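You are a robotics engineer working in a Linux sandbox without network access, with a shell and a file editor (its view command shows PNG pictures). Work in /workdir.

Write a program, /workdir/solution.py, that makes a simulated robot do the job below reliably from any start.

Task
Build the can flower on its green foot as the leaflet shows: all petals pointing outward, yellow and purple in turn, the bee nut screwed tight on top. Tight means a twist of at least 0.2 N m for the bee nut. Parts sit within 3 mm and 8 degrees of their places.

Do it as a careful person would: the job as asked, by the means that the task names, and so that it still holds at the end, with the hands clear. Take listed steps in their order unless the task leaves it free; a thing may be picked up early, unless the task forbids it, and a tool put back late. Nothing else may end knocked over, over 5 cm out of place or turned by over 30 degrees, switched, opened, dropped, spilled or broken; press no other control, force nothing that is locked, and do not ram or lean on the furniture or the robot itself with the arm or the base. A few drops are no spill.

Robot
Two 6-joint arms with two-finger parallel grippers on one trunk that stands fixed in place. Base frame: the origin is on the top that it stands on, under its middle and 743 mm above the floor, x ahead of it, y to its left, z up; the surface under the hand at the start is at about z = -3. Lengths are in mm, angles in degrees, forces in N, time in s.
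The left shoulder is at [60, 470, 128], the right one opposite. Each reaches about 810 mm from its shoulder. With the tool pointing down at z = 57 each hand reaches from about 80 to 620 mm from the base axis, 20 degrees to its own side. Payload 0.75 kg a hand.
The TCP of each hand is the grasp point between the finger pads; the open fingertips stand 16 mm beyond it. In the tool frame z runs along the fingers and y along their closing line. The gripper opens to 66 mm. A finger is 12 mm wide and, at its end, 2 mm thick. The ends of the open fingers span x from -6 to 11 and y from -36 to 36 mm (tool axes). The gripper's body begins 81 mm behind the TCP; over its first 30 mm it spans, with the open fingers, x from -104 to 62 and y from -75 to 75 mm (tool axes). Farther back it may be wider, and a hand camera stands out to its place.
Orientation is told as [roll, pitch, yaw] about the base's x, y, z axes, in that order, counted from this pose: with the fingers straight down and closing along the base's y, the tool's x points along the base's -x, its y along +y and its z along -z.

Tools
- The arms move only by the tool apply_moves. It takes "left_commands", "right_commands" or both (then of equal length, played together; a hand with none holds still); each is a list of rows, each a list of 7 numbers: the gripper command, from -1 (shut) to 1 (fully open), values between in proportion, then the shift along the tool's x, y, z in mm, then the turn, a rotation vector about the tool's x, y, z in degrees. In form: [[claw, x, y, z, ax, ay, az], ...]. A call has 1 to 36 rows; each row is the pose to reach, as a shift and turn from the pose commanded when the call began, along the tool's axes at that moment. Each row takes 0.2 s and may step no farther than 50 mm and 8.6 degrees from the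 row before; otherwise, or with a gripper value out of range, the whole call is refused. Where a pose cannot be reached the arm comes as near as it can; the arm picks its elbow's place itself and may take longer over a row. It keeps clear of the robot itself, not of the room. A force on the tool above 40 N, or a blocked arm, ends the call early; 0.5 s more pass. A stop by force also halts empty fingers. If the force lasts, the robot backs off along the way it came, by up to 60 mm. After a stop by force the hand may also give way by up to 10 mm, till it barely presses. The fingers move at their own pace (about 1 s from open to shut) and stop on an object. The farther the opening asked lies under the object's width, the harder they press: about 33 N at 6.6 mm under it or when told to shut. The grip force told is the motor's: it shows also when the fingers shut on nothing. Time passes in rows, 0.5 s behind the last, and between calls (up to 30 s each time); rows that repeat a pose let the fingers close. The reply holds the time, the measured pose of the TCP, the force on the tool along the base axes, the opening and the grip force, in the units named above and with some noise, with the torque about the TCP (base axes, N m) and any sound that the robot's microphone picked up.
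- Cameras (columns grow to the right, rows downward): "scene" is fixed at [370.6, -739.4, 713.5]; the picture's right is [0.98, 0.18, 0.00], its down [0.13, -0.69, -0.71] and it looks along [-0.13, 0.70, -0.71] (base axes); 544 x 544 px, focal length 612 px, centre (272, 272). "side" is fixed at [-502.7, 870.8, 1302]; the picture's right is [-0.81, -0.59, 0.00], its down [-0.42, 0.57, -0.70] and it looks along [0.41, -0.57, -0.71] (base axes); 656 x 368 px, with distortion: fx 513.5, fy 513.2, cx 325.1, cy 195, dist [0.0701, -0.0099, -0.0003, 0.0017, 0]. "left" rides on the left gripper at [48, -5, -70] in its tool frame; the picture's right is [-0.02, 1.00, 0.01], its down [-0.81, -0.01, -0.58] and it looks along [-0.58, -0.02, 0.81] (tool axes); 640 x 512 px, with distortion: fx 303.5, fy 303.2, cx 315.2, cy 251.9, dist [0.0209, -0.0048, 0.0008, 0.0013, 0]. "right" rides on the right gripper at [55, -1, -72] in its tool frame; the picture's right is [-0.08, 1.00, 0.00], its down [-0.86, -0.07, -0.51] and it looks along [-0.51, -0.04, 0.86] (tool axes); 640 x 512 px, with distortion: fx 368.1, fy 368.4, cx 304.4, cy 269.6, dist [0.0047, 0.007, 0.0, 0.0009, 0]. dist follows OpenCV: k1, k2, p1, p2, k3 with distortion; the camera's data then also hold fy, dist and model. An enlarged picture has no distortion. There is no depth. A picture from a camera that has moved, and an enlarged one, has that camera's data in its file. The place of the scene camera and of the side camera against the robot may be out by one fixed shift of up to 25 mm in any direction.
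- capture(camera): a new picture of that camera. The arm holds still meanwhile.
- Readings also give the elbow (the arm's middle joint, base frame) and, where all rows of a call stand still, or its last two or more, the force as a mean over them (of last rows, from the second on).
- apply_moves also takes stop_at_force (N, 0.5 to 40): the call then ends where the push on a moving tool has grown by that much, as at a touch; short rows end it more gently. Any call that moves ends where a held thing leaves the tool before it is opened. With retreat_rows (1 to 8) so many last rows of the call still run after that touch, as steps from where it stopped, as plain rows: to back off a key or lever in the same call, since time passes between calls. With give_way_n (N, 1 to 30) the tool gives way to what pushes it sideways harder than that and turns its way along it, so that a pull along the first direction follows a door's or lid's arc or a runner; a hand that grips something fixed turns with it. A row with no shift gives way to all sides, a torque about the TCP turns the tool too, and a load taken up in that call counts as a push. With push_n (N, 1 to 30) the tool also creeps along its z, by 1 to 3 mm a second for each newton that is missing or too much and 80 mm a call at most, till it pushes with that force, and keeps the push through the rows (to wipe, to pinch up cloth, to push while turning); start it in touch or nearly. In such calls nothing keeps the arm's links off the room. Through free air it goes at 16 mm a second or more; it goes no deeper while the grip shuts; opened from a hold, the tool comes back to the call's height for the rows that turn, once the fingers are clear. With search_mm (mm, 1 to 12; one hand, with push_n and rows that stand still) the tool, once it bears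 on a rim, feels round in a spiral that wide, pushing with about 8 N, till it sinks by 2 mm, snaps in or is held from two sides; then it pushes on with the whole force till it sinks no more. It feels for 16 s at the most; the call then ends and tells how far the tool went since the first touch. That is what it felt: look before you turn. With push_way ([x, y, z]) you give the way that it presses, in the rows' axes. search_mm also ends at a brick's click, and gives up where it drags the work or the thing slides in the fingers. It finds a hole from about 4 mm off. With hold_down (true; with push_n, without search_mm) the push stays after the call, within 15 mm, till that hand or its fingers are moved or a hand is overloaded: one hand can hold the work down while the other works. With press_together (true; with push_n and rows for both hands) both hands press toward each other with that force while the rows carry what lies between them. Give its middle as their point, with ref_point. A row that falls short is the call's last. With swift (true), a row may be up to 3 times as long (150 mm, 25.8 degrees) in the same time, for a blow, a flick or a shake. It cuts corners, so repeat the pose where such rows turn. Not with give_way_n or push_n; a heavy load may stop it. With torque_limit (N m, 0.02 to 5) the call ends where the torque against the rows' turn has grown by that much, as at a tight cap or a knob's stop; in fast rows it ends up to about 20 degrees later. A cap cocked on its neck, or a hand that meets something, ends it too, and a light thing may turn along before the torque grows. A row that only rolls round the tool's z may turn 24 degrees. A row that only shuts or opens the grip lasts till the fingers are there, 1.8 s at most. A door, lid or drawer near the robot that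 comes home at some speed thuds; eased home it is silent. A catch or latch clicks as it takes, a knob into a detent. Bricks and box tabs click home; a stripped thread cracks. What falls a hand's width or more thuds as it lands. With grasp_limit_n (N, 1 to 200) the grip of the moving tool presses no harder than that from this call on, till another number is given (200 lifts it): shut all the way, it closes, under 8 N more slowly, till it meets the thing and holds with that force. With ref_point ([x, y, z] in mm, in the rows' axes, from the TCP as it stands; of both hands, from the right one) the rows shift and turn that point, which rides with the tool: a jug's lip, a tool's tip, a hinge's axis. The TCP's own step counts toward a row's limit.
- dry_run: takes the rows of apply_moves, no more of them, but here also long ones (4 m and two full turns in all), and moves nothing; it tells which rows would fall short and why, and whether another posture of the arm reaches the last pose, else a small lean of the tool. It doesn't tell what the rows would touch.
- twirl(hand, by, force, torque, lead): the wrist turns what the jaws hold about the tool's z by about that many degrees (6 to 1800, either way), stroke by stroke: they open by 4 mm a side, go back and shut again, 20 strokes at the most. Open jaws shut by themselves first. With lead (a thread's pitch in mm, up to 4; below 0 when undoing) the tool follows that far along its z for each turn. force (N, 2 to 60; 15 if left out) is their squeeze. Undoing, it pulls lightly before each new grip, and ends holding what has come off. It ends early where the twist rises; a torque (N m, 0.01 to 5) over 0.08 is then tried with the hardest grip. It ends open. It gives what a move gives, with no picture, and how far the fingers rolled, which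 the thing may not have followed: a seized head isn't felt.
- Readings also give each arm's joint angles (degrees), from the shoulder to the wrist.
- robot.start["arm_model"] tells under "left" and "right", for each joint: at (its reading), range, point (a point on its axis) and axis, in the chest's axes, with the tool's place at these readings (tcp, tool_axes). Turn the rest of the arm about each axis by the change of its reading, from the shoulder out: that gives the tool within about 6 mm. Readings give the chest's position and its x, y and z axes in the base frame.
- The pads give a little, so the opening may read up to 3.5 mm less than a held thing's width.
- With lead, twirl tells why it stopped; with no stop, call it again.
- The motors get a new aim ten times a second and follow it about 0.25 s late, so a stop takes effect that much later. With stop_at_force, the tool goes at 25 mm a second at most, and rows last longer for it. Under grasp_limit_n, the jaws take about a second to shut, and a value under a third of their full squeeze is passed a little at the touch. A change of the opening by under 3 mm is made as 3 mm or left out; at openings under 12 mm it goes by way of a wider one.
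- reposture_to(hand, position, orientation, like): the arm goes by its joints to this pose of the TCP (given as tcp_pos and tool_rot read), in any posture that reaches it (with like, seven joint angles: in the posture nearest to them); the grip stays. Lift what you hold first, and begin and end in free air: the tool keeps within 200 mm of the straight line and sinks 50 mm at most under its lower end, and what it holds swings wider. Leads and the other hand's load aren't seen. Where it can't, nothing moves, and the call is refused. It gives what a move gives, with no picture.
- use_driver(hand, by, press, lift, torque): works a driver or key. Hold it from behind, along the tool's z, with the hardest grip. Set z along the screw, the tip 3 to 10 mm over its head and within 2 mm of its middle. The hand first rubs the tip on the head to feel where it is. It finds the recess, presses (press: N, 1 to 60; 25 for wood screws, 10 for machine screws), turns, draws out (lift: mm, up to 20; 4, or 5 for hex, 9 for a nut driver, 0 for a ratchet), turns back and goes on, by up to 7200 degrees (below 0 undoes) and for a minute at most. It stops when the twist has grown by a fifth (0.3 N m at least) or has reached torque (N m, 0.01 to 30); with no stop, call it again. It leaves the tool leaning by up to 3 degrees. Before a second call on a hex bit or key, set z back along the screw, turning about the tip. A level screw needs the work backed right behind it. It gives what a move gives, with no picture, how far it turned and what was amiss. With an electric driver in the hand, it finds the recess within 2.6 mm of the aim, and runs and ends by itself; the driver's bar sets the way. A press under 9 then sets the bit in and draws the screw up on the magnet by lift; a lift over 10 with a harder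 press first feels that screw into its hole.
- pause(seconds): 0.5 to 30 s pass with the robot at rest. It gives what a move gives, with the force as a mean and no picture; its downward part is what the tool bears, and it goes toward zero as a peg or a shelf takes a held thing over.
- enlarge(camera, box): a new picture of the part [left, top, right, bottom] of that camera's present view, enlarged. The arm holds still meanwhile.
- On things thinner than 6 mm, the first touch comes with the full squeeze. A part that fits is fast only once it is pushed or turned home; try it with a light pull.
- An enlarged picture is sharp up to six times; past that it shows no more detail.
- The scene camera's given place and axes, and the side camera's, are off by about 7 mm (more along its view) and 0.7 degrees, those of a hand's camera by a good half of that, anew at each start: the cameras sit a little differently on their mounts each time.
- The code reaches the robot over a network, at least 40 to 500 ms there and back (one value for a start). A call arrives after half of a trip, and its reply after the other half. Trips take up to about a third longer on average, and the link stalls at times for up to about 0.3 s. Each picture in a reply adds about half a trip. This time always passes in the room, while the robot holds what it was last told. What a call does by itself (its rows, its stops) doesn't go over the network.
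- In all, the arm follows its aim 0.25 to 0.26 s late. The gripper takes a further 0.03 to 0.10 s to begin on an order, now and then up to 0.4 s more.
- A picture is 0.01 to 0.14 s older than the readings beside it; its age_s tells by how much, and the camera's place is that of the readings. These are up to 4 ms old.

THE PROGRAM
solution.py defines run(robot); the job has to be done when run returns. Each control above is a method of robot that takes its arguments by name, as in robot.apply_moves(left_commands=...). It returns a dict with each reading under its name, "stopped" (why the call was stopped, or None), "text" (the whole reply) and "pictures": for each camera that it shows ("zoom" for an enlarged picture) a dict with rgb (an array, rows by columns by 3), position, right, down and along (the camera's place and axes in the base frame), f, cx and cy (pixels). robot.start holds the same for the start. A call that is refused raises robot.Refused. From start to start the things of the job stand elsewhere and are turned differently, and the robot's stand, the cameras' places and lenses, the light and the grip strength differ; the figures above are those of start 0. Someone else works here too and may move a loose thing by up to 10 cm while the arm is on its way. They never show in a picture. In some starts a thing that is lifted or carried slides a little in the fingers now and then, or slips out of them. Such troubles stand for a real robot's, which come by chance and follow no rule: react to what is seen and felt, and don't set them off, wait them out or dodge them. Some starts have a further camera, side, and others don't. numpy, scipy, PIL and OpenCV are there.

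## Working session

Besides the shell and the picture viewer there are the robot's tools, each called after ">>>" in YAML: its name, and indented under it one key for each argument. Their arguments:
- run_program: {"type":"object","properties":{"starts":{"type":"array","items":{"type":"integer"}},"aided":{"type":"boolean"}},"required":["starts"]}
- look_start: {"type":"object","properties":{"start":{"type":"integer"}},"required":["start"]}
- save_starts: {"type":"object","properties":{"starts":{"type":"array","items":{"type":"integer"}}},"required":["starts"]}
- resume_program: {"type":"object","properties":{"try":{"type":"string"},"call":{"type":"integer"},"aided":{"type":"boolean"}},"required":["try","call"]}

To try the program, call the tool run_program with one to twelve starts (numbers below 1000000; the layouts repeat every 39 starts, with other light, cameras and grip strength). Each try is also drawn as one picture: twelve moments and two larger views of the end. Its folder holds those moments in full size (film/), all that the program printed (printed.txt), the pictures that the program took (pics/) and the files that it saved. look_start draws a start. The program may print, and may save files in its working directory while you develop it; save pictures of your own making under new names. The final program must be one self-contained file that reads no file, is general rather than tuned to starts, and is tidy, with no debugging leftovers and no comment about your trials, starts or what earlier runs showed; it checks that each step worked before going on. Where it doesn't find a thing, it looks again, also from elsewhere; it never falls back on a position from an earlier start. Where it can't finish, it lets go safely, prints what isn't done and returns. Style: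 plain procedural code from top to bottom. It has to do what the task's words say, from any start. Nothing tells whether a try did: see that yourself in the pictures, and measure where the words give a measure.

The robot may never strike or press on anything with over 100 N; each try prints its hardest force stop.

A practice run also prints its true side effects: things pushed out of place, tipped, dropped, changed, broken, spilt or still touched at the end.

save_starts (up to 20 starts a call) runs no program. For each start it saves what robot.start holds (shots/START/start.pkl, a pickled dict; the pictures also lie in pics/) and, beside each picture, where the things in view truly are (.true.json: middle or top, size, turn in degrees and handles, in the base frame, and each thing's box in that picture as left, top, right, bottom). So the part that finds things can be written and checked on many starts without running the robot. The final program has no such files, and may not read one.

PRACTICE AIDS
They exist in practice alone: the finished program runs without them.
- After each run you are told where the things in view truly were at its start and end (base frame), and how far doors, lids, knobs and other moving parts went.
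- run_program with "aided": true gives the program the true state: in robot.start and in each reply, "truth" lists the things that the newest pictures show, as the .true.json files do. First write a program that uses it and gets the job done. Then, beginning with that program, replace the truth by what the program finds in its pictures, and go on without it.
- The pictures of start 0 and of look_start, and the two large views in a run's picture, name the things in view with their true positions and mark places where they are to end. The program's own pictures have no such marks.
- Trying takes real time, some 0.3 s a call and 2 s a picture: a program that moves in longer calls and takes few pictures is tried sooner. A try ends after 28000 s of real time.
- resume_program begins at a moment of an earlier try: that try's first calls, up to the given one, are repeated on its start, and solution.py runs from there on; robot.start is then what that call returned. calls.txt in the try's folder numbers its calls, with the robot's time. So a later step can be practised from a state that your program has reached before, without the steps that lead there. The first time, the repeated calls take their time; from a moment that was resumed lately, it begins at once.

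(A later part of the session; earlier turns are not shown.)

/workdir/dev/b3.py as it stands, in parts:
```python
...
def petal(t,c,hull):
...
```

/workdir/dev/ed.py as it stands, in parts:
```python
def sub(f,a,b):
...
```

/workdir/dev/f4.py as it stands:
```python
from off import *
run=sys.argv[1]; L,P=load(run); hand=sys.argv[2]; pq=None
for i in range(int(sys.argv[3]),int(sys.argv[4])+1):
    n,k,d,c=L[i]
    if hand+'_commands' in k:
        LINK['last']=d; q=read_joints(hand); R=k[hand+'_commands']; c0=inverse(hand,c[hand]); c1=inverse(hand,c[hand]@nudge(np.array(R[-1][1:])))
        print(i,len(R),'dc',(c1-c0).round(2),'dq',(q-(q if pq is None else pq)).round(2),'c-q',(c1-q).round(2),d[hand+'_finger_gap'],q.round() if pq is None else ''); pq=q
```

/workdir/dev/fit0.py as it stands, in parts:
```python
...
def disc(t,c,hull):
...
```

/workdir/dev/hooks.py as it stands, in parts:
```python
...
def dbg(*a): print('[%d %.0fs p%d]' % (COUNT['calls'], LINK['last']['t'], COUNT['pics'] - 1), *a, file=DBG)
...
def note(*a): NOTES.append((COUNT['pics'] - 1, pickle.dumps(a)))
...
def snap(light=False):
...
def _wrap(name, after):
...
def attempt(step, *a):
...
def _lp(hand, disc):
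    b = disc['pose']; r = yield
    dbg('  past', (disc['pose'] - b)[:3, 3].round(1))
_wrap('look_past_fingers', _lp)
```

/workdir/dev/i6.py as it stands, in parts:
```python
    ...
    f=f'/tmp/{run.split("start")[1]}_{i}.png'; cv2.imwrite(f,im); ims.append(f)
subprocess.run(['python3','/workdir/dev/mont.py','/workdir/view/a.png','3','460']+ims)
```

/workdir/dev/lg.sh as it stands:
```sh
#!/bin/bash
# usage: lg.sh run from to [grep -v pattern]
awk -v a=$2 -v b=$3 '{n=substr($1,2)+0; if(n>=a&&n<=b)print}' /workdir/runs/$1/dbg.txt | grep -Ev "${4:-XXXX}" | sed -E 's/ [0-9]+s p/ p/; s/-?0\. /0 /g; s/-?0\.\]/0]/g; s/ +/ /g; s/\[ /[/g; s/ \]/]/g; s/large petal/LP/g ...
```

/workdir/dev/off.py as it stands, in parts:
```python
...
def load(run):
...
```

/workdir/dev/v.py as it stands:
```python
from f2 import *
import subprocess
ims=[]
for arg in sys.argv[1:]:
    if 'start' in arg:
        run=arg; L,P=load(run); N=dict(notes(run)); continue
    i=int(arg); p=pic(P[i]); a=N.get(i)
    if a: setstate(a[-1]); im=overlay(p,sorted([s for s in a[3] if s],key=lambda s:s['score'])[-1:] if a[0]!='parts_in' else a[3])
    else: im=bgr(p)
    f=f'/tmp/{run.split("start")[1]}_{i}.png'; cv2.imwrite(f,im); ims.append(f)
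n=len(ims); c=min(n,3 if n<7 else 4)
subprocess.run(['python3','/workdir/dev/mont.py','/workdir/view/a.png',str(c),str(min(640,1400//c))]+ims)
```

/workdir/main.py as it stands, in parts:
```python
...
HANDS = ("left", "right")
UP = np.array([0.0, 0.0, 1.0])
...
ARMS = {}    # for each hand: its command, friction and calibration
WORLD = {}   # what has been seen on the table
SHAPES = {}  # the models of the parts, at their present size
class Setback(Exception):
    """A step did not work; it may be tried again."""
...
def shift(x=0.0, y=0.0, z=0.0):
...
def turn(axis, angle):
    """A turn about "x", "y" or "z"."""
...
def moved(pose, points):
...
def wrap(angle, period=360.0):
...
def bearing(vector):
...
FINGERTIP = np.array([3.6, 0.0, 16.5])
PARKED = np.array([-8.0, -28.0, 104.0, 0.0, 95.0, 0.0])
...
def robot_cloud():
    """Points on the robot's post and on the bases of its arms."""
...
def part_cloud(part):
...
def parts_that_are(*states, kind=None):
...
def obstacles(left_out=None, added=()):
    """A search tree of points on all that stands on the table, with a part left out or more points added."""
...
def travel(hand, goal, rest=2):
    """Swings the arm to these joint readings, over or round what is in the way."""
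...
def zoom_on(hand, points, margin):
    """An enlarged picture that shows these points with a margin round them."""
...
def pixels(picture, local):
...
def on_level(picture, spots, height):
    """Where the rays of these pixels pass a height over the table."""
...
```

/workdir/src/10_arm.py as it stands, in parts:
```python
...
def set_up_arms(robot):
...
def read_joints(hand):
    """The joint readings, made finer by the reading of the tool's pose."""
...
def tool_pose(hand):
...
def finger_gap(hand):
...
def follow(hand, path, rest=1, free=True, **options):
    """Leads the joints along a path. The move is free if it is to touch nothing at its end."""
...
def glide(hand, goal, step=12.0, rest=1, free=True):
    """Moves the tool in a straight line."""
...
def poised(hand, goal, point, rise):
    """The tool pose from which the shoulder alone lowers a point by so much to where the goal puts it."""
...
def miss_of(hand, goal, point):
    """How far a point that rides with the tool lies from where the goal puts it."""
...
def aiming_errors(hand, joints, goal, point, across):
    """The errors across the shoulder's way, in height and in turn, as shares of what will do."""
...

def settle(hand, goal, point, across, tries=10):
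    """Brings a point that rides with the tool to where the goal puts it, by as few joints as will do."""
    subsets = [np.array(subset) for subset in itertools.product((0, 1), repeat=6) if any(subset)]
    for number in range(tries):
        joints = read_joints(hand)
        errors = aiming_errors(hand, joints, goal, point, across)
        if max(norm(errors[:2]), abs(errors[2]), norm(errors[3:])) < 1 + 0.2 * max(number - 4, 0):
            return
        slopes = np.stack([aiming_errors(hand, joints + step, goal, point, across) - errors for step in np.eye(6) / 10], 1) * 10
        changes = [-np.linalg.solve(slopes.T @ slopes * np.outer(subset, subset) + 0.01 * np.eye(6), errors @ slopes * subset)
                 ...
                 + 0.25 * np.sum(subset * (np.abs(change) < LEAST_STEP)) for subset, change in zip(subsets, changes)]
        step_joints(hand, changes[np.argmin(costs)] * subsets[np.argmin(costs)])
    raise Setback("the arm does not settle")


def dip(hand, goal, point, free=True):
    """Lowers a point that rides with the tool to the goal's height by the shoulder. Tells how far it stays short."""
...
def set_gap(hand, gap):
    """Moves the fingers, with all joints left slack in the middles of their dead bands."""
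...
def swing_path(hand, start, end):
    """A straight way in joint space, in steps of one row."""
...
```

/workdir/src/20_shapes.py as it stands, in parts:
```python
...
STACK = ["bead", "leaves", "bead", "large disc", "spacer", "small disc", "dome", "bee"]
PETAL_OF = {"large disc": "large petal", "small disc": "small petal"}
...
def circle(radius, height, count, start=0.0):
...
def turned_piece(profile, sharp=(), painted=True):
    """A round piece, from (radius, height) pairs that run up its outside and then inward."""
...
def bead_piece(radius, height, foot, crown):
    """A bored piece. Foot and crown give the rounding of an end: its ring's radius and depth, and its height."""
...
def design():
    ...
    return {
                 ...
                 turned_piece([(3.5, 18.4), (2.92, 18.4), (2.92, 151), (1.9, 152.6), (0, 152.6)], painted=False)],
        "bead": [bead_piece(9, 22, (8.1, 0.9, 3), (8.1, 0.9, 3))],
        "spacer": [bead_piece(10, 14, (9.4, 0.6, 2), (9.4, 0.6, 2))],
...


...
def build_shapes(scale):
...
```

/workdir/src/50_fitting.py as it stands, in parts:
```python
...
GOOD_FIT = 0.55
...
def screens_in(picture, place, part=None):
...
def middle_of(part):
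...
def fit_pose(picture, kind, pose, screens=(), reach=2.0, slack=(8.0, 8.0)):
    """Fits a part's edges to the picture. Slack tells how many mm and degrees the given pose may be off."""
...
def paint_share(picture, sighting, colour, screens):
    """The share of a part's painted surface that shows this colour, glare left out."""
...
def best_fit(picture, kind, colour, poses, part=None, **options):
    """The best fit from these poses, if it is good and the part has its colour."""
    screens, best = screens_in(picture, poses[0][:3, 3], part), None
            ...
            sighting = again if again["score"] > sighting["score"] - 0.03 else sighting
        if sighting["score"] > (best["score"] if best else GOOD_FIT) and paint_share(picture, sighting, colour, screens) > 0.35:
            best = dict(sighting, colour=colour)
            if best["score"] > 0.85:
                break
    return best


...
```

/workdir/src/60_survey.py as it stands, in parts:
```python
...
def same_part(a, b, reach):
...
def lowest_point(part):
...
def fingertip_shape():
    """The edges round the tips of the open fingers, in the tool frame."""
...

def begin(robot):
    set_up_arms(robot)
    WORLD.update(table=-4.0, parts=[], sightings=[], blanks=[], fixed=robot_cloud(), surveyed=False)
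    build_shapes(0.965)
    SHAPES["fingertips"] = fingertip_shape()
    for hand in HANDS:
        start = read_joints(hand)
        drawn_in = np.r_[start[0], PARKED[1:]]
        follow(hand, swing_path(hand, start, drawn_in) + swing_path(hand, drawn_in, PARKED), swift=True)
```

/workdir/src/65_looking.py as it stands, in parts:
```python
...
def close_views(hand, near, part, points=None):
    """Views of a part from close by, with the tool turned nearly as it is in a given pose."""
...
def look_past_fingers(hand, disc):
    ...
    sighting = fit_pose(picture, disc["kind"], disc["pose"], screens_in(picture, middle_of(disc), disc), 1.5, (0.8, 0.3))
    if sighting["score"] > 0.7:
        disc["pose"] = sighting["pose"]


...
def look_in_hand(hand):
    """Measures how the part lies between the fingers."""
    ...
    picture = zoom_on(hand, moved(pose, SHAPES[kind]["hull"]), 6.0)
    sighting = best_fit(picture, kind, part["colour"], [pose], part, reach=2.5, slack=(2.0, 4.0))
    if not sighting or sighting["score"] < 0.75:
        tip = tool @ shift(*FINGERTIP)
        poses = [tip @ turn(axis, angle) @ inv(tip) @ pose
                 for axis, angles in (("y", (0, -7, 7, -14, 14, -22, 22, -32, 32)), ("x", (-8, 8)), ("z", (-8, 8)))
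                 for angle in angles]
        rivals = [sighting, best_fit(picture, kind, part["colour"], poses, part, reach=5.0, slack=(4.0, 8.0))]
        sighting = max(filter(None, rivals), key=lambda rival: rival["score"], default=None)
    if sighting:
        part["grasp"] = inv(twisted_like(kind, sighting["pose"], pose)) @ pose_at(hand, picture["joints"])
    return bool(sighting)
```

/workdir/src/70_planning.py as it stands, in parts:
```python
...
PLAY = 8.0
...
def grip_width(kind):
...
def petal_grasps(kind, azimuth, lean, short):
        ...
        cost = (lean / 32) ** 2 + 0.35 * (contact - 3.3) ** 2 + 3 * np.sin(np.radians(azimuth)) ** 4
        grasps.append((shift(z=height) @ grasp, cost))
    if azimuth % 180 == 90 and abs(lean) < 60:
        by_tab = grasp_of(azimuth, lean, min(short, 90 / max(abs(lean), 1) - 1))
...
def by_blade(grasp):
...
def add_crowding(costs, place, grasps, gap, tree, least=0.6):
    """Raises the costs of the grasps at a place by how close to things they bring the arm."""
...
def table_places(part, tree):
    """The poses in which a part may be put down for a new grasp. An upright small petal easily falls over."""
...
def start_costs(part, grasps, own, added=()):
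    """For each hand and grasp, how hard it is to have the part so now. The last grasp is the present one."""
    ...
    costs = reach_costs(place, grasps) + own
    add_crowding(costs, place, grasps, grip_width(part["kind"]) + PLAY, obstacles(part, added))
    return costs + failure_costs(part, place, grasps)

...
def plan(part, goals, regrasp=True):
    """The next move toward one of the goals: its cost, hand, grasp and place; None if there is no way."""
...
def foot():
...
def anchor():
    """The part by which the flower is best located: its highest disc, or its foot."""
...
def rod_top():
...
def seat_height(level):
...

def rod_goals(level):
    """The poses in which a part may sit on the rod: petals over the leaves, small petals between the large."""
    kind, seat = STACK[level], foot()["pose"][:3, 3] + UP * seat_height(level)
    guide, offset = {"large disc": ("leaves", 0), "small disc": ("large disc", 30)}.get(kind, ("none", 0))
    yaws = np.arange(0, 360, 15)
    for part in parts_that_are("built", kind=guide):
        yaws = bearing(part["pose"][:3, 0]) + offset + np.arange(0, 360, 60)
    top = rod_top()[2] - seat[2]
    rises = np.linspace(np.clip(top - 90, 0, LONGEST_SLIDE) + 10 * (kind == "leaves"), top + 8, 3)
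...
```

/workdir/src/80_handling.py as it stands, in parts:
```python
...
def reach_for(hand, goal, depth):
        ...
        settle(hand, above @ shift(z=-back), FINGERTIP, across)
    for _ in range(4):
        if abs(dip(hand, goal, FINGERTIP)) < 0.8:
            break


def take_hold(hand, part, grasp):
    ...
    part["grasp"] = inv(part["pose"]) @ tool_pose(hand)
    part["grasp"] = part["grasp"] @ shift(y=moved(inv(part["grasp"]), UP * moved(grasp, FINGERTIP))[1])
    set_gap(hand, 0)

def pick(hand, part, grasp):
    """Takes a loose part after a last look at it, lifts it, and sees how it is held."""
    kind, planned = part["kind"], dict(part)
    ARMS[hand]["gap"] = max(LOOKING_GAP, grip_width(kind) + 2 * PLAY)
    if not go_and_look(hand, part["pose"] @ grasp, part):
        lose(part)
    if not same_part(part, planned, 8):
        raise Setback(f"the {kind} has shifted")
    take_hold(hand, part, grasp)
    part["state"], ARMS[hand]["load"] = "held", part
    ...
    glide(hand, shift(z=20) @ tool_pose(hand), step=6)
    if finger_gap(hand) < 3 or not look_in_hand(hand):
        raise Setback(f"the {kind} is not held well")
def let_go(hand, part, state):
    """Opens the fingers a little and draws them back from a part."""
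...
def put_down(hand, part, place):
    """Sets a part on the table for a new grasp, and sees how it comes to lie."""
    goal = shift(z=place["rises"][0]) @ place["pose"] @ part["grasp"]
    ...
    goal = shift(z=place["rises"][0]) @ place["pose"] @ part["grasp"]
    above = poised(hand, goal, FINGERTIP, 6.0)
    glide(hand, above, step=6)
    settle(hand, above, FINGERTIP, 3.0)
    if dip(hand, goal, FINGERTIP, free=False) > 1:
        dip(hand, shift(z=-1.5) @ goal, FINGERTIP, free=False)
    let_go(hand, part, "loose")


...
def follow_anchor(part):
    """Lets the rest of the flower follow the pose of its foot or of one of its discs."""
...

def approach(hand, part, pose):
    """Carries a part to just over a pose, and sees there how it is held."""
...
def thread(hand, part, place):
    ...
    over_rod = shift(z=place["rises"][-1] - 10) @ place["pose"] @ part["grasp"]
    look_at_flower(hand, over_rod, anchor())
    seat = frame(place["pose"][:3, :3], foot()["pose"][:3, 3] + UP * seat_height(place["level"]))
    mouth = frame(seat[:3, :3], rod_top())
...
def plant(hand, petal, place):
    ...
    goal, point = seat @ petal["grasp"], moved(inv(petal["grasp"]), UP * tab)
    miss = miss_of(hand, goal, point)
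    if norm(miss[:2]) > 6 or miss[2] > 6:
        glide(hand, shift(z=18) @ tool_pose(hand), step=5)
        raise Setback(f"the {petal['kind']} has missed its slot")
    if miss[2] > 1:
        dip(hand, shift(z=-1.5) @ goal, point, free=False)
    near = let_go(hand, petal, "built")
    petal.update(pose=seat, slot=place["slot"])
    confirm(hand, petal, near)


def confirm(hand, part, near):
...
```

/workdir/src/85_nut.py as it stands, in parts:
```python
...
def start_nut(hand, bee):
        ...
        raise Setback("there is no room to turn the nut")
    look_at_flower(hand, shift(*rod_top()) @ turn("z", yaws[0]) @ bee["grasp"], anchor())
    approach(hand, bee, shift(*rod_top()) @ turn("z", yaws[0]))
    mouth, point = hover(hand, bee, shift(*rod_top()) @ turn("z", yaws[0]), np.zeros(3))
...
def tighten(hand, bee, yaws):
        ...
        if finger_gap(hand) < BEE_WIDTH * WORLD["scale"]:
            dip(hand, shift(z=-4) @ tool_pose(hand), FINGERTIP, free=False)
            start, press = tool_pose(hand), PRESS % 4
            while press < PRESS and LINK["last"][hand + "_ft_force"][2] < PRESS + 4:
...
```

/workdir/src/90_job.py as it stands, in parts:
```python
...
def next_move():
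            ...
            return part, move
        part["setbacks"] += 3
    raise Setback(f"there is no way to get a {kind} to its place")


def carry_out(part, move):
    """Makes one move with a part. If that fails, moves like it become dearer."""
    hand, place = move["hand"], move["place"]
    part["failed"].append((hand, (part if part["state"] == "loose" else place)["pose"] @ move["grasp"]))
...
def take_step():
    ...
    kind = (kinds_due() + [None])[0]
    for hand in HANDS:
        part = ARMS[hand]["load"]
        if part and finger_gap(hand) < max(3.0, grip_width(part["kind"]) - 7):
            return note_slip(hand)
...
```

View /workdir/view/a.png

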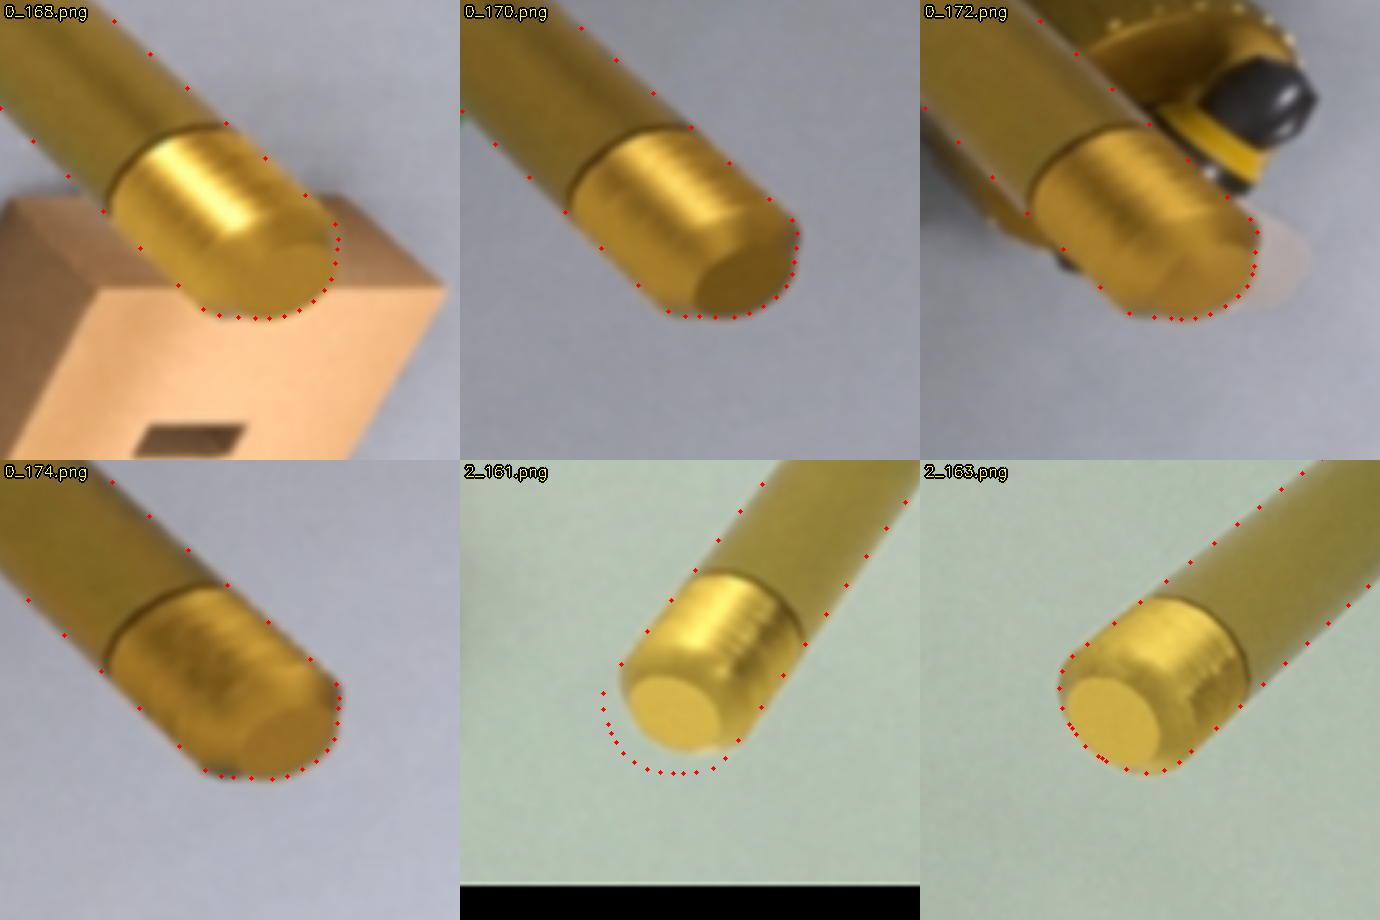

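```bash
cd /workdir && dev/lg.sh 037_start4 850 861 XXXX; cd dev; export OMP_NUM_THREADS=1; python3 f4.py 037_start4 left 851 861 | cut -c1-200; python3 v.py 037_start4 317 318 319 037_start5 337 338; cd ..; grep -h -B12 -A1 STOPPED runs/037_start3/dbg.txt | cut -c1-140
```

```text
[850 p317] in_hand T [0.68/0.73, 0.84/0.87] gap 24.0 [-0.4 0.1 -1.9] [-0.4 -5.3 -0.2]
[850 p317] MOVE bee brass held [58. 86. -8.] tilt 0 7.9 l az 30 lean 21 steps 2 
[852 p318] in_hand T [None, 0.72/0.93] gap 24.0 [2.6 0 -6.9] [1.2 7.3 0.5]
[854 p318] settle 3.0 1 [-0.2 -2. 2.2] [-0.2 -2. 2.1]
[855 p318] STOPPED apply_moves stopped in row 5 (left hand): the force on the tool passed its limit at 40 N (the readings are from after the stop); th
[855 p318] dip push 8.2 [1.5 -5.4 6.8]
[855 p318] STEP-SETBACK stopped in row 5 (left hand): the force on the tool passed its limit at 40 N (the readings are from after the stop); the comma
[855 p318] STEP-SETBACK there is no way to get a bee to its place
[857 p319] in_hand T [0.62/0.87, 0.78/0.76] gap 24.0 [-1.4 -0.1 4.7] [-1.1 -0.7 -0.3]
[858 p319] settle 3.0 0 [0.6 -1.3 -0.3] 
[859 p319] dip push 5.7 [-0.4 -1.9 -0.7]
[861 p319] SET_ASIDE left None calls 6
[861 p319] MOVE bee brass loose [108. 75. -4.] tilt 14 7.2 r az 45 lean 8 steps 2 
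851 7 dc [-23.41 -20.86  32.74   9.58  -5.76 -20.08] dq [0. 0. 0. 0. 0. 0.] c-q [-0.22 -1.33  0.35  0.41 -0.05 -0.42] 24.0 [ 57.  -7. 144.  32.  46.  64.]
853 5 dc [ 6.69  3.65  0.2  -7.65 -7.05 10.87] dq [ 6.17  2.11  0.31 -6.65 -6.62  9.54] c-q [ 0.3   0.21  0.24 -0.6  -0.48  0.91] 24.0 
854 2 dc [-0.31  0.38 -0.49 -0.07  0.37 -0.19] dq [ 0.03  0.    0.02 -0.02 -0.06  0.07] c-q [-0.03  0.59 -0.28 -0.63 -0.04  0.64] 24.0 
855 5 dc [ 0.03  1.69 -0.03  0.6  -0.05 -0.57] dq [-0.35  0.73 -0.37  0.4   0.46 -0.56] c-q [ 0.35  1.55  0.06 -0.42 -0.55  0.63] 24.0 
856 6 dc [ 19.16  21.17 -37.97 -23.38  14.79  67.12] dq [ 19.14  20.53 -36.82 -23.7   14.57  67.38] c-q [ 0.08  0.64 -1.17  0.18  0.21 -0.03] 24.0 
858 3 dc [ 0.33  0.69  2.27 -0.2  -4.41  0.14] dq [ 0.23  1.03  1.08 -0.   -3.91 -0.21] c-q [ 0.24 -0.23  0.37 -0.39 -0.34  0.61] 24.0 
859 2 dc [-0.11  0.89 -0.52  0.34  0.24 -0.15] dq [ 0.16  0.94 -0.04 -0.03 -0.1   0.17] c-q [-0.17 -0.12 -0.32  0.04  0.06 -0.12] 24.0 
860 2 dc [ 0.16 -0.67 -0.04 -0.03 -0.1   0.17] dq [-0.    0.02  0.    0.37 -0.29 -0.17] c-q [-0.   -0.81 -0.36 -0.36  0.25  0.22] 33.9 
861 4 dc [ 0.04 -3.55 -1.81 -0.17  4.4   0.11] dq [-0.   -2.58 -1.86 -0.14  4.54  0.31] c-q [ 0.04 -1.78 -0.31 -0.39  0.11  0.01] 33.9 
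[908 1121s p377]   look_at bee True ['0.80/1.00'] [ 0.  -0.4 -1. ] [0. 0. 0.]
[909 1122s p377]     settle 0.7 0 [ 0.4  0.2 -0.2] 
[911 1125s p377]     screw 70 T 0.04 [-0.2  0.2 -0.4] Fz -1.0 gap 24.5 rise 1.7
[912 1126s p377]     screw 130 T 0.05 [-0.   0.3 -0.5] Fz -0.1 gap 24.5 rise 1.7
[913 1128s p377]     screw 190 T 0.31 [ 0.9  0.5 -0.9] Fz 1.8 gap 24.5 rise 1.7
[915 1132s p377]     screw 0 T 0.01 [ 1.  -0.1 -0.5] Fz 2.4 gap 35.5 rise 1.7
[916 1132s p378]   look_at bee True ['0.78/1.00'] [ 1.1 -0.1 -0.7] [-0. -0. -0.]
[918 1135s p378]     settle 0.7 1 [-0.6 -0.4  2.6] [ 0.5 -0.1 -0.8]
[921 1140s p378]     settle 0.7 0 [-0.4 -0.2 -1.2] 
[923 1143s p378]     dip push 4.0 [ 0.1 -0.   4. ]
[924 1144s p378]     screw 0 T 0.13 [-0.   0.  -0.5] Fz 10.9 gap 17.5 rise 1.0
[925 1145s p378]     screw 0 T 0.13 [-0.  -0.1 -2.2] Fz 14.3 gap 17.0 rise 1.0
[926 1147s p378] STOPPED apply_moves stopped in row 2 (left hand): the force on the tool passed its limit at 40 N (the readings are from aft
[926 1147s p378]     screw 0 T stopped in row 2 (left hand): the force on the tool passed its limit at 40 N (the readings are from after the
```

View /workdir/view/a.png

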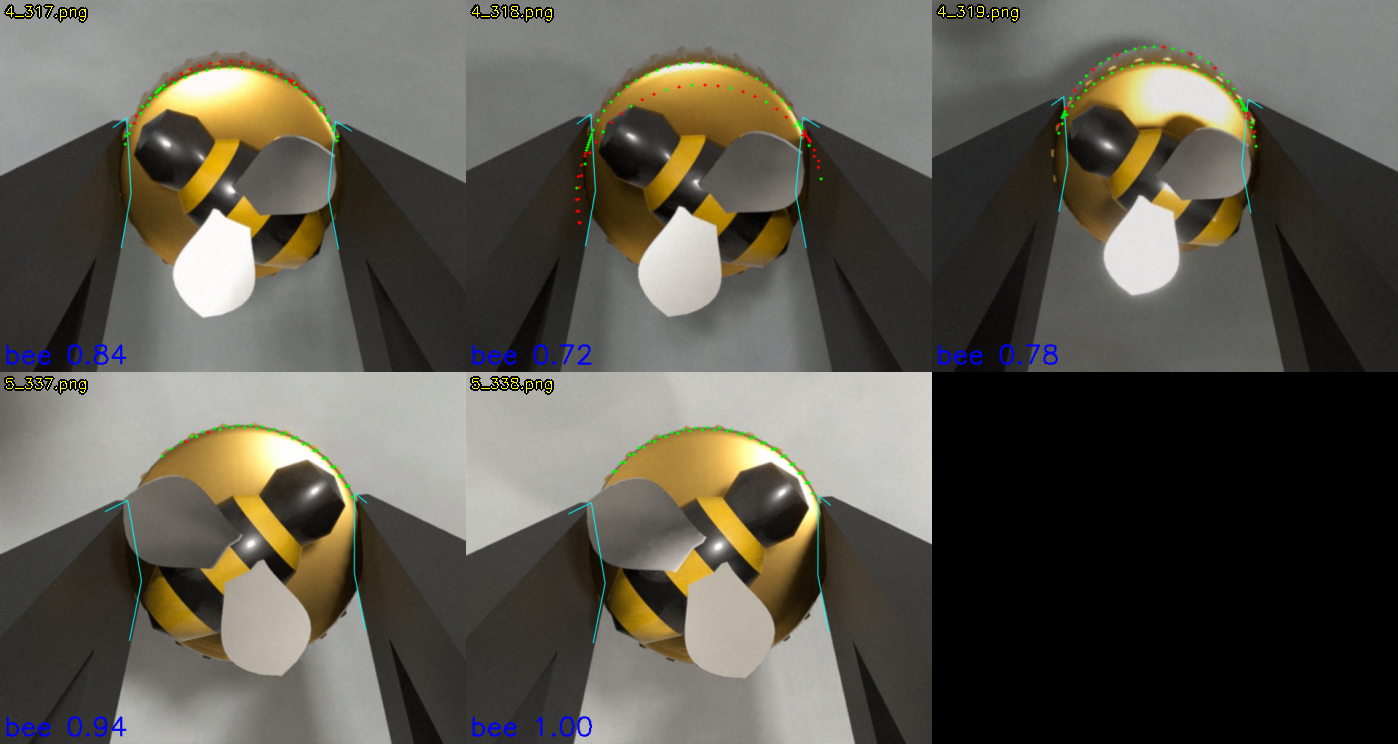

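```bash
cd /workdir && ls runs/037_start0 | grep -v state_ ; ls runs | tail -12; cd dev; cat > i7.py <<'EOF'
import pickle,glob,sys,numpy as np
for d in sorted(glob.glob(f'/workdir/runs/{sys.argv[1]}_start*[0-9]')):
    out=[]
    for f in sorted(glob.glob(d+'/state_*.pkl'),key=lambda f:int(f.split('_')[-1][:-4])):
        W,A=pickle.load(open(f,'rb')); y={p['kind']:np.degrees(np.arctan2(p['pose'][1,0],p['pose'][0,0])) for p in W['parts'] if p['state']=='built'}
        if 'small disc' in y: out.append('s%.0f'%((y['small disc']-y['large disc'])%60-30))
        elif 'large disc' in y: out.append('L%.0f'%((y['large disc']-y['leaves']+30)%60-30))
    print(d.split('start')[1],' '.join(out))
EOF
python3 i7.py 037
```

```text
calls.txt
dbg.txt
film
film.png
log.pkl
notes.pkl
pics
printed.txt
solution.py
036_start0
036_start1
036_start22
036_start29
037_start0
037_start2
037_start29
037_start3
037_start4
037_start5
037_start6
037_start7
0 L0 L0 L0 L-0 L-2 L-1 L-1 L-0 L-1 L-0 L2 L2 s1 s2 s3 s5 s7 s8 s7 s7 s7 s9 s10 s10 s9 s9 s9 s-1
2 L-0 L0 L-0 L0 L1 L3 L3 L3 L5
29 L0 L0 L0 L1 L0 L1 L-0 L-1 L1 L-1 s-1 s-1 s-3 s-3 s-2 s-2 s-3 s-3 s-4 s-4 s-4 s-4 s-4 s-26 s-26
3 L0 L0 L-0 L-2 L-2 L-1 L-1 L-1 L-1 L-1 s1 s1 s1 s1 s1 s0 s-0 s-0 s-1 s-3 s-2 s-2 s-2 s-2 s-2 s15 s15
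4 L-0 L-0 L-1 L-1 L-0 L-3 L-3 L-3 L-3 L-3 s-1 s-1 s-2 s-1 s-5 s-5 s-7 s-8 s-6 s-6 s-6 s-5 s-5 s-5 s-14
5 L-0 L-0 L0 L1 L0 L1 L1 L4 L3 L1 s-1 s-0 s0 s2 s2 s4 s5 s4 s4 s4 s4 s4 s4 s-0
6 L0 L0 L-0 L-2 L0 L0 L0 L2 L2 L1 L2 s-0 s-0 s-2 s-3 s-4 s-4 s-4 s-4 s-5 s-4 s-3 s-3 s-3 s-3 s-8
7 L-0 L-0 L-1 L-1 L-3 L-3 L-3 L-4 L-2 L-5 s-2 s-2 s-2 s-3 s-3 s-3
```

```bash
cd /workdir && cat > /tmp/p2.py <<'EOF'
import sys; sys.path.insert(0,'/workdir/dev')
from ed import sub
# settle: check the last try too
sub('10_arm.py','''def settle(hand, goal, point, across, tries=10):''','''def settle(hand, goal, point, across):''')
sub('10_arm.py','''    for number in range(tries):
        joints = read_joints(hand)
        errors = aiming_errors(hand, joints, goal, point, across)
        if max(norm(errors[:2]), abs(errors[2]), norm(errors[3:])) < 1 + 0.2 * max(number - 4, 0):
            return
''','''    for number in itertools.count():
        joints = read_joints(hand)
        errors = aiming_errors(hand, joints, goal, point, across)
        if max(norm(errors[:2]), abs(errors[2]), norm(errors[3:])) < 1 + 0.2 * max(number - 4, 0):
            return
        if number > 10:
            raise Setback("the arm does not settle")
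''')
sub('10_arm.py','''subsets[np.argmin(costs)])
    raise Setback("the arm does not settle")
''','''subsets[np.argmin(costs)])
''')
# the rod's tip
sub('20_shapes.py','''        "bead": [bead_piece(9, 22''','''        "tip": [turned_piece([(2.92, -12), (2.92, -1.6), (1.9, 0), (0, 0)], sharp=(2,))],
        "bead": [bead_piece(9, 22''')
# no paint test for held parts
sub('50_fitting.py','''    """The best fit from these poses, if it is good and the part has its colour."""''','''    """The best fit from these poses, if it is good and the part has the colour that may be asked for."""''')
sub('50_fitting.py','''        if sighting["score"] > (best["score"] if best else GOOD_FIT) and paint_share(picture, sighting, colour, screens) > 0.35:
            best = dict(sighting, colour=colour)
            if best["score"] > 0.85:
                break
''','''        better = sighting["score"] > (best["score"] if best else GOOD_FIT)
        if better and (not colour or paint_share(picture, sighting, colour, screens) > 0.35):
            best = dict(sighting, colour=colour)
            if best["score"] > 0.85:
                break
''')
sub('65_looking.py','''    if sighting["score"] > 0.7:
        disc["pose"] = sighting["pose"]
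''','''    if sighting["score"] > 0.7 and norm((sighting["pose"] - disc["pose"])[:3, 3]) < 1.8:
        disc["pose"] = sighting["pose"]
''')
sub('65_looking.py','''    sighting = best_fit(picture, kind, part["colour"], [pose], part, reach=2.5, slack=(2.0, 4.0))
    if not sighting or sighting["score"] < 0.75:
        tip = tool @ shift(*FINGERTIP)
        poses = [tip @ turn(axis, angle) @ inv(tip) @ pose
                 for axis, angles in (("y", (0, -7, 7, -14, 14, -22, 22, -32, 32)), ("x", (-8, 8)), ("z", (-8, 8)))
                 for angle in angles]
        rivals = [sighting, best_fit(picture, kind, part["colour"], poses, part, reach=5.0, slack=(4.0, 8.0))]
        sighting = max(filter(None, rivals), key=lambda rival: rival["score"], default=None)
''','''    tip = tool @ shift(*FINGERTIP)
    swung = [tip @ turn(axis, angle) @ inv(tip) @ pose
             for axis, angles in (("y", (0, -7, 7, -14, 14, -22, 22, -32, 32)), ("x", (-8, 8)), ("z", (-8, 8)))
             for angle in angles]
    spun = [pose @ turn("z", angle) for angle in (-12, 12, -24, 24, -36, 36, -48, 48)[:SHAPES[kind]["period"] // 15]]
    sighting = None
    for poses, reach, slack in (([pose], 0.5, (1.0, 2.0)), ([pose], 2.5, (2.0, 4.0)), (swung + spun, 5.0, (4.0, 8.0))):
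        if not sighting or sighting["score"] < (0.75 if reach > 3 else 0.85):
            rival = best_fit(picture, kind, None, poses, part, reach=reach, slack=slack)
            if rival and (not sighting or rival["score"] > sighting["score"] + 0.04):
                sighting = rival
''')
sub('70_planning.py','''        grasps.append((shift(z=height) @ grasp, cost))
    if azimuth % 180 == 90''','''        grasps.append((shift(z=height + np.clip((7 - contact) / 2.5, 0, 1.2)) @ grasp, cost))
    if azimuth % 180 == 90''')
sub('70_planning.py','''    add_crowding(costs, place, grasps, grip_width(part["kind"]) + PLAY, obstacles(part, added))
''','''    least = max(0.6 - 0.04 * part["setbacks"], 0.1)
    add_crowding(costs, place, grasps, grip_width(part["kind"]) + PLAY, obstacles(part, added), least)
''')
sub('70_planning.py','''def rod_goals(level):
    """The poses in which a part may sit on the rod: petals over the leaves, small petals between the large."""
    kind, seat = STACK[level], foot()["pose"][:3, 3] + UP * seat_height(level)
    guide, offset = {"large disc": ("leaves", 0), "small disc": ("large disc", 30)}.get(kind, ("none", 0))
    yaws = np.arange(0, 360, 15)
    for part in parts_that_are("built", kind=guide):
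        yaws = bearing(part["pose"][:3, 0]) + offset + np.arange(0, 360, 60)
''','''def disc_yaw(kind):
    """How a disc is to be turned: two large petals lie over the leaves, and the small petals between the large."""
    guide, offset = ("leaves", 0) if kind == "large disc" else ("large disc", 30)
    return bearing(parts_that_are("built", kind=guide)[0]["pose"][:3, 0]) + offset


def rod_goals(level):
    """The poses in which a part may sit on the rod."""
    kind, seat = STACK[level], foot()["pose"][:3, 3] + UP * seat_height(level)
    yaws = disc_yaw(kind) + np.arange(0, 360, 60) if kind in PETAL_OF else np.arange(0, 360, 15)
''')
sub('80_handling.py','''    for _ in range(4):
        if abs(dip(hand, goal, FINGERTIP)) < 0.8:
            break
''','''    for tolerance in (0.9, 1.1, 1.4, 1.4):
        if abs(dip(hand, goal, FINGERTIP)) < tolerance:
            break
''')
sub('80_handling.py','UP * moved(grasp, FINGERTIP))[1])','moved(grasp, FINGERTIP))[1])')
sub('80_handling.py','''def pick(hand, part, grasp):
    """Takes a loose part after a last look at it, lifts it, and sees how it is held."""
    kind, planned = part["kind"], dict(part)
''','''def has_slipped(hand):
    part = ARMS[hand]["load"]
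    return not by_blade(part["grasp"]) and finger_gap(hand) < max(3.0, grip_width(part["kind"]) - 7)


def pick(hand, part, grasp):
    """Takes a loose part, if the grasp still suits it after a last look, lifts it, and sees how it is held."""
    kind, planned, cost = part["kind"], dict(part), start_costs(part, grasp[None], 0)[HANDS.index(hand), 0]
''')
sub('80_handling.py','''    if not same_part(part, planned, 8):
        raise Setback(f"the {kind} has shifted")
''','''    if not same_part(part, planned, 8) or start_costs(part, grasp[None], 0)[HANDS.index(hand), 0] > cost + 3:
        return
''')
sub('80_handling.py','if finger_gap(hand) < 3 or not look_in_hand(hand):','if has_slipped(hand) or not look_in_hand(hand):')
sub('80_handling.py','''    """Sets a part on the table for a new grasp, and sees how it comes to lie."""''','''    """Sets a part on the table for a new grasp."""''')
sub('80_handling.py','''    above = poised(hand, goal, FINGERTIP, 6.0)
    glide(hand, above, step=6)
    settle(hand, above, FINGERTIP, 3.0)
    if dip(hand, goal, FINGERTIP, free=False) > 1:
        dip(hand, shift(z=-1.5) @ goal, FINGERTIP, free=False)
    let_go(hand, part, "loose")
''','''    above = poised(hand, goal, FINGERTIP, 8.0)
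    glide(hand, above, step=6)
    settle(hand, above, FINGERTIP, 3.0)
    for rise in (2.5, 0.0, -1.5):
        short = dip(hand, shift(z=rise) @ goal, FINGERTIP, free=False)
        if short > 3 or short + rise < 1:
            break
    let_go(hand, part, "loose")
    part["pose"] = shift(z=-lowest_point(part)) @ part["pose"]
''')
sub('80_handling.py','''def approach(hand, part, pose):''','''def look_at_rod(hand, near):
    """Measures where the flower stands now, and then from close by where the tip of its rod is."""
    look_at_flower(hand, near, anchor())
    tip = dict(kind="tip", pose=shift(*rod_top()))
    travel(hand, close_views(hand, near, foot(), circle(4, 0, 12) + rod_top())[0])
    picture = zoom_on(hand, part_cloud(tip), 6.0)
    sighting = fit_pose(picture, "tip", tip["pose"], screens_in(picture, rod_top(), foot()), 3.0, (2.0, 0.1))
    if sighting["score"] > 0.6:
        top = on_level(picture, pixels(picture, sighting["local"][:3, 3]), rod_top()[2] - WORLD["table"])[0]
        foot()["pose"] = shift(*top - rod_top()) @ foot()["pose"]
        follow_anchor(foot())


def approach(hand, part, pose):''')
sub('80_handling.py','''    look_at_flower(hand, over_rod, anchor())
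''','''    look_at_rod(hand, over_rod)
''')
sub('85_nut.py','''    look_at_flower(hand, shift(*rod_top()) @ turn("z", yaws[0]) @ bee["grasp"], anchor())
''','''    look_at_rod(hand, shift(*rod_top()) @ turn("z", yaws[0]) @ bee["grasp"])
''')
sub('80_handling.py','''    miss = miss_of(hand, goal, point)
    if norm(miss[:2]) > 6 or miss[2] > 6:
        glide(hand, shift(z=18) @ tool_pose(hand), step=5)
        raise Setback(f"the {petal['kind']} has missed its slot")
    if miss[2] > 1:
        dip(hand, shift(z=-1.5) @ goal, point, free=False)
    near = let_go(hand, petal, "built")
    petal.update(pose=seat, slot=place["slot"])
    confirm(hand, petal, near)
''','''    for least in (1.0, 2.5):
        if least < miss_of(hand, goal, point)[2] < 6:
            dip(hand, shift(z=-1.5) @ goal, point, free=False)
    miss = miss_of(hand, goal, point)
    if norm(miss[:2]) > 5 or miss[2] > 3.5:
        glide(hand, shift(z=18) @ tool_pose(hand), step=5)
        raise Setback(f"the {petal['kind']} has missed its slot")
    true_up(hand, disc)
    near = let_go(hand, petal, "built")
    petal["slot"] = place["slot"]
    follow_anchor(disc)
    confirm(hand, petal, near)


def true_up(hand, disc):
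    """Turns a disc that has crept round the rod back, by the petal that the hand holds in it."""
    swing = np.clip(wrap(disc_yaw(disc["kind"]) - bearing(disc["pose"][:3, 0]), 60), -8, 8)
    if abs(swing) > 4:
        turned = disc["pose"] @ turn("z", swing)
        glide(hand, turned @ inv(disc["pose"]) @ tool_pose(hand), step=1, free=False)
        disc["pose"] = turned
''')
sub('85_nut.py','''            dip(hand, shift(z=-4) @ tool_pose(hand), FINGERTIP, free=False)
            start''','''            set_gap(hand, finger_gap(hand) + 4)
            dip(hand, shift(z=-6) @ tool_pose(hand), FINGERTIP, free=False)
            set_gap(hand, 0)
            start''')
sub('90_job.py','''        if part and finger_gap(hand) < max(3.0, grip_width(part["kind"]) - 7):''','''        if part and has_slipped(hand):''')
sub('90_job.py','''        part["setbacks"] += 3
    raise''','''        part["setbacks"] += 3
    for near in parts_that_are("loose") if not parts_that_are("held") else ():
        if near["kind"] != kind and near["removals"] < 2 and norm(middle_of(near) - middle_of(parts[0])) < 90:
            move = plan(near, table_places(near, free_of_flower(near)), regrasp=False)
            if move:
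                return near, move
    raise''')
sub('60_survey.py','''        follow(hand, swing_path(hand, start, drawn_in) + swing_path(hand, drawn_in, PARKED), swift=True)
''','''        follow(hand, swing_path(hand, start, drawn_in) + swing_path(hand, drawn_in, PARKED), swift=True)
''')
sub('60_survey.py','''def begin(robot):
    set_up_arms(robot)
    WORLD.update(table=-4.0, parts=[], sightings=[], blanks=[], fixed=robot_cloud(), surveyed=False)
    build_shapes(0.965)
    SHAPES["fingertips"] = fingertip_shape()
    for hand in HANDS:
        start = read_joints(hand)
        drawn_in = np.r_[start[0], PARKED[1:]]
        follow(hand, swing_path(hand, start, drawn_in) + swing_path(hand, drawn_in, PARKED), swift=True)
''','''def draw_in(hand):
    """Folds an arm and parks it, before anything is known of the table."""
    start = read_joints(hand)
    folded = np.r_[start[0], PARKED[1:]]
    follow(hand, swing_path(hand, start, folded) + swing_path(hand, folded, PARKED), swift=True)


def begin(robot):
    set_up_arms(robot)
    WORLD.clear()
    WORLD.update(table=-4.0, parts=[], sightings=[], blanks=[], fixed=robot_cloud(), surveyed=False)
    build_shapes(0.965)
    SHAPES["fingertips"] = fingertip_shape()
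    for hand in HANDS:
        attempt(draw_in, hand)
''')
sub('90_job.py','''    for hand in HANDS:
        if ARMS[hand]["load"]:
            attempt(set_aside''','''    for hand in 3 * HANDS:
        if ARMS[hand]["load"]:
            attempt(set_aside''')
sub('/workdir/dev/hooks.py','''    dbg('  past', (disc['pose'] - b)[:3, 3].round(1))
_wrap('look_past_fingers', _lp)''','''    dbg('  past', '%.2f/%.2f' % (LAST[0]['score'], LAST[0]['shown']), (LAST[0]['pose'] - b)[:3, 3].round(1))
_wrap('look_past_fingers', _lp)
LAST = [None, None]
def _fp(picture, kind, pose, *a, **k):
    r = yield
    LAST[:] = r, pose
_wrap('fit_pose', _fp)
def _lr(hand, near):
    r = yield
    if not r: dbg('  tip', '%.2f/%.2f' % (LAST[0]['score'], LAST[0]['shown']), (rod_top() - LAST[1][:3, 3]).round(1)); note('tip', hand, 0, [LAST[0]], snap(True))
_wrap('look_at_rod', _lr)
def _tu(hand, disc):
    b = disc['pose']; r = yield
    if disc['pose'] is not b: dbg('  TRUE_UP', round(wrap(bearing(disc['pose'][:3, 0]) - bearing(b[:3, 0])), 1))
_wrap('true_up', _tu)''')
EOF
python3 /tmp/p2.py && dev/use.sh full && python3 dev/undef.py
```

```text
unused set()
long lines 1
```

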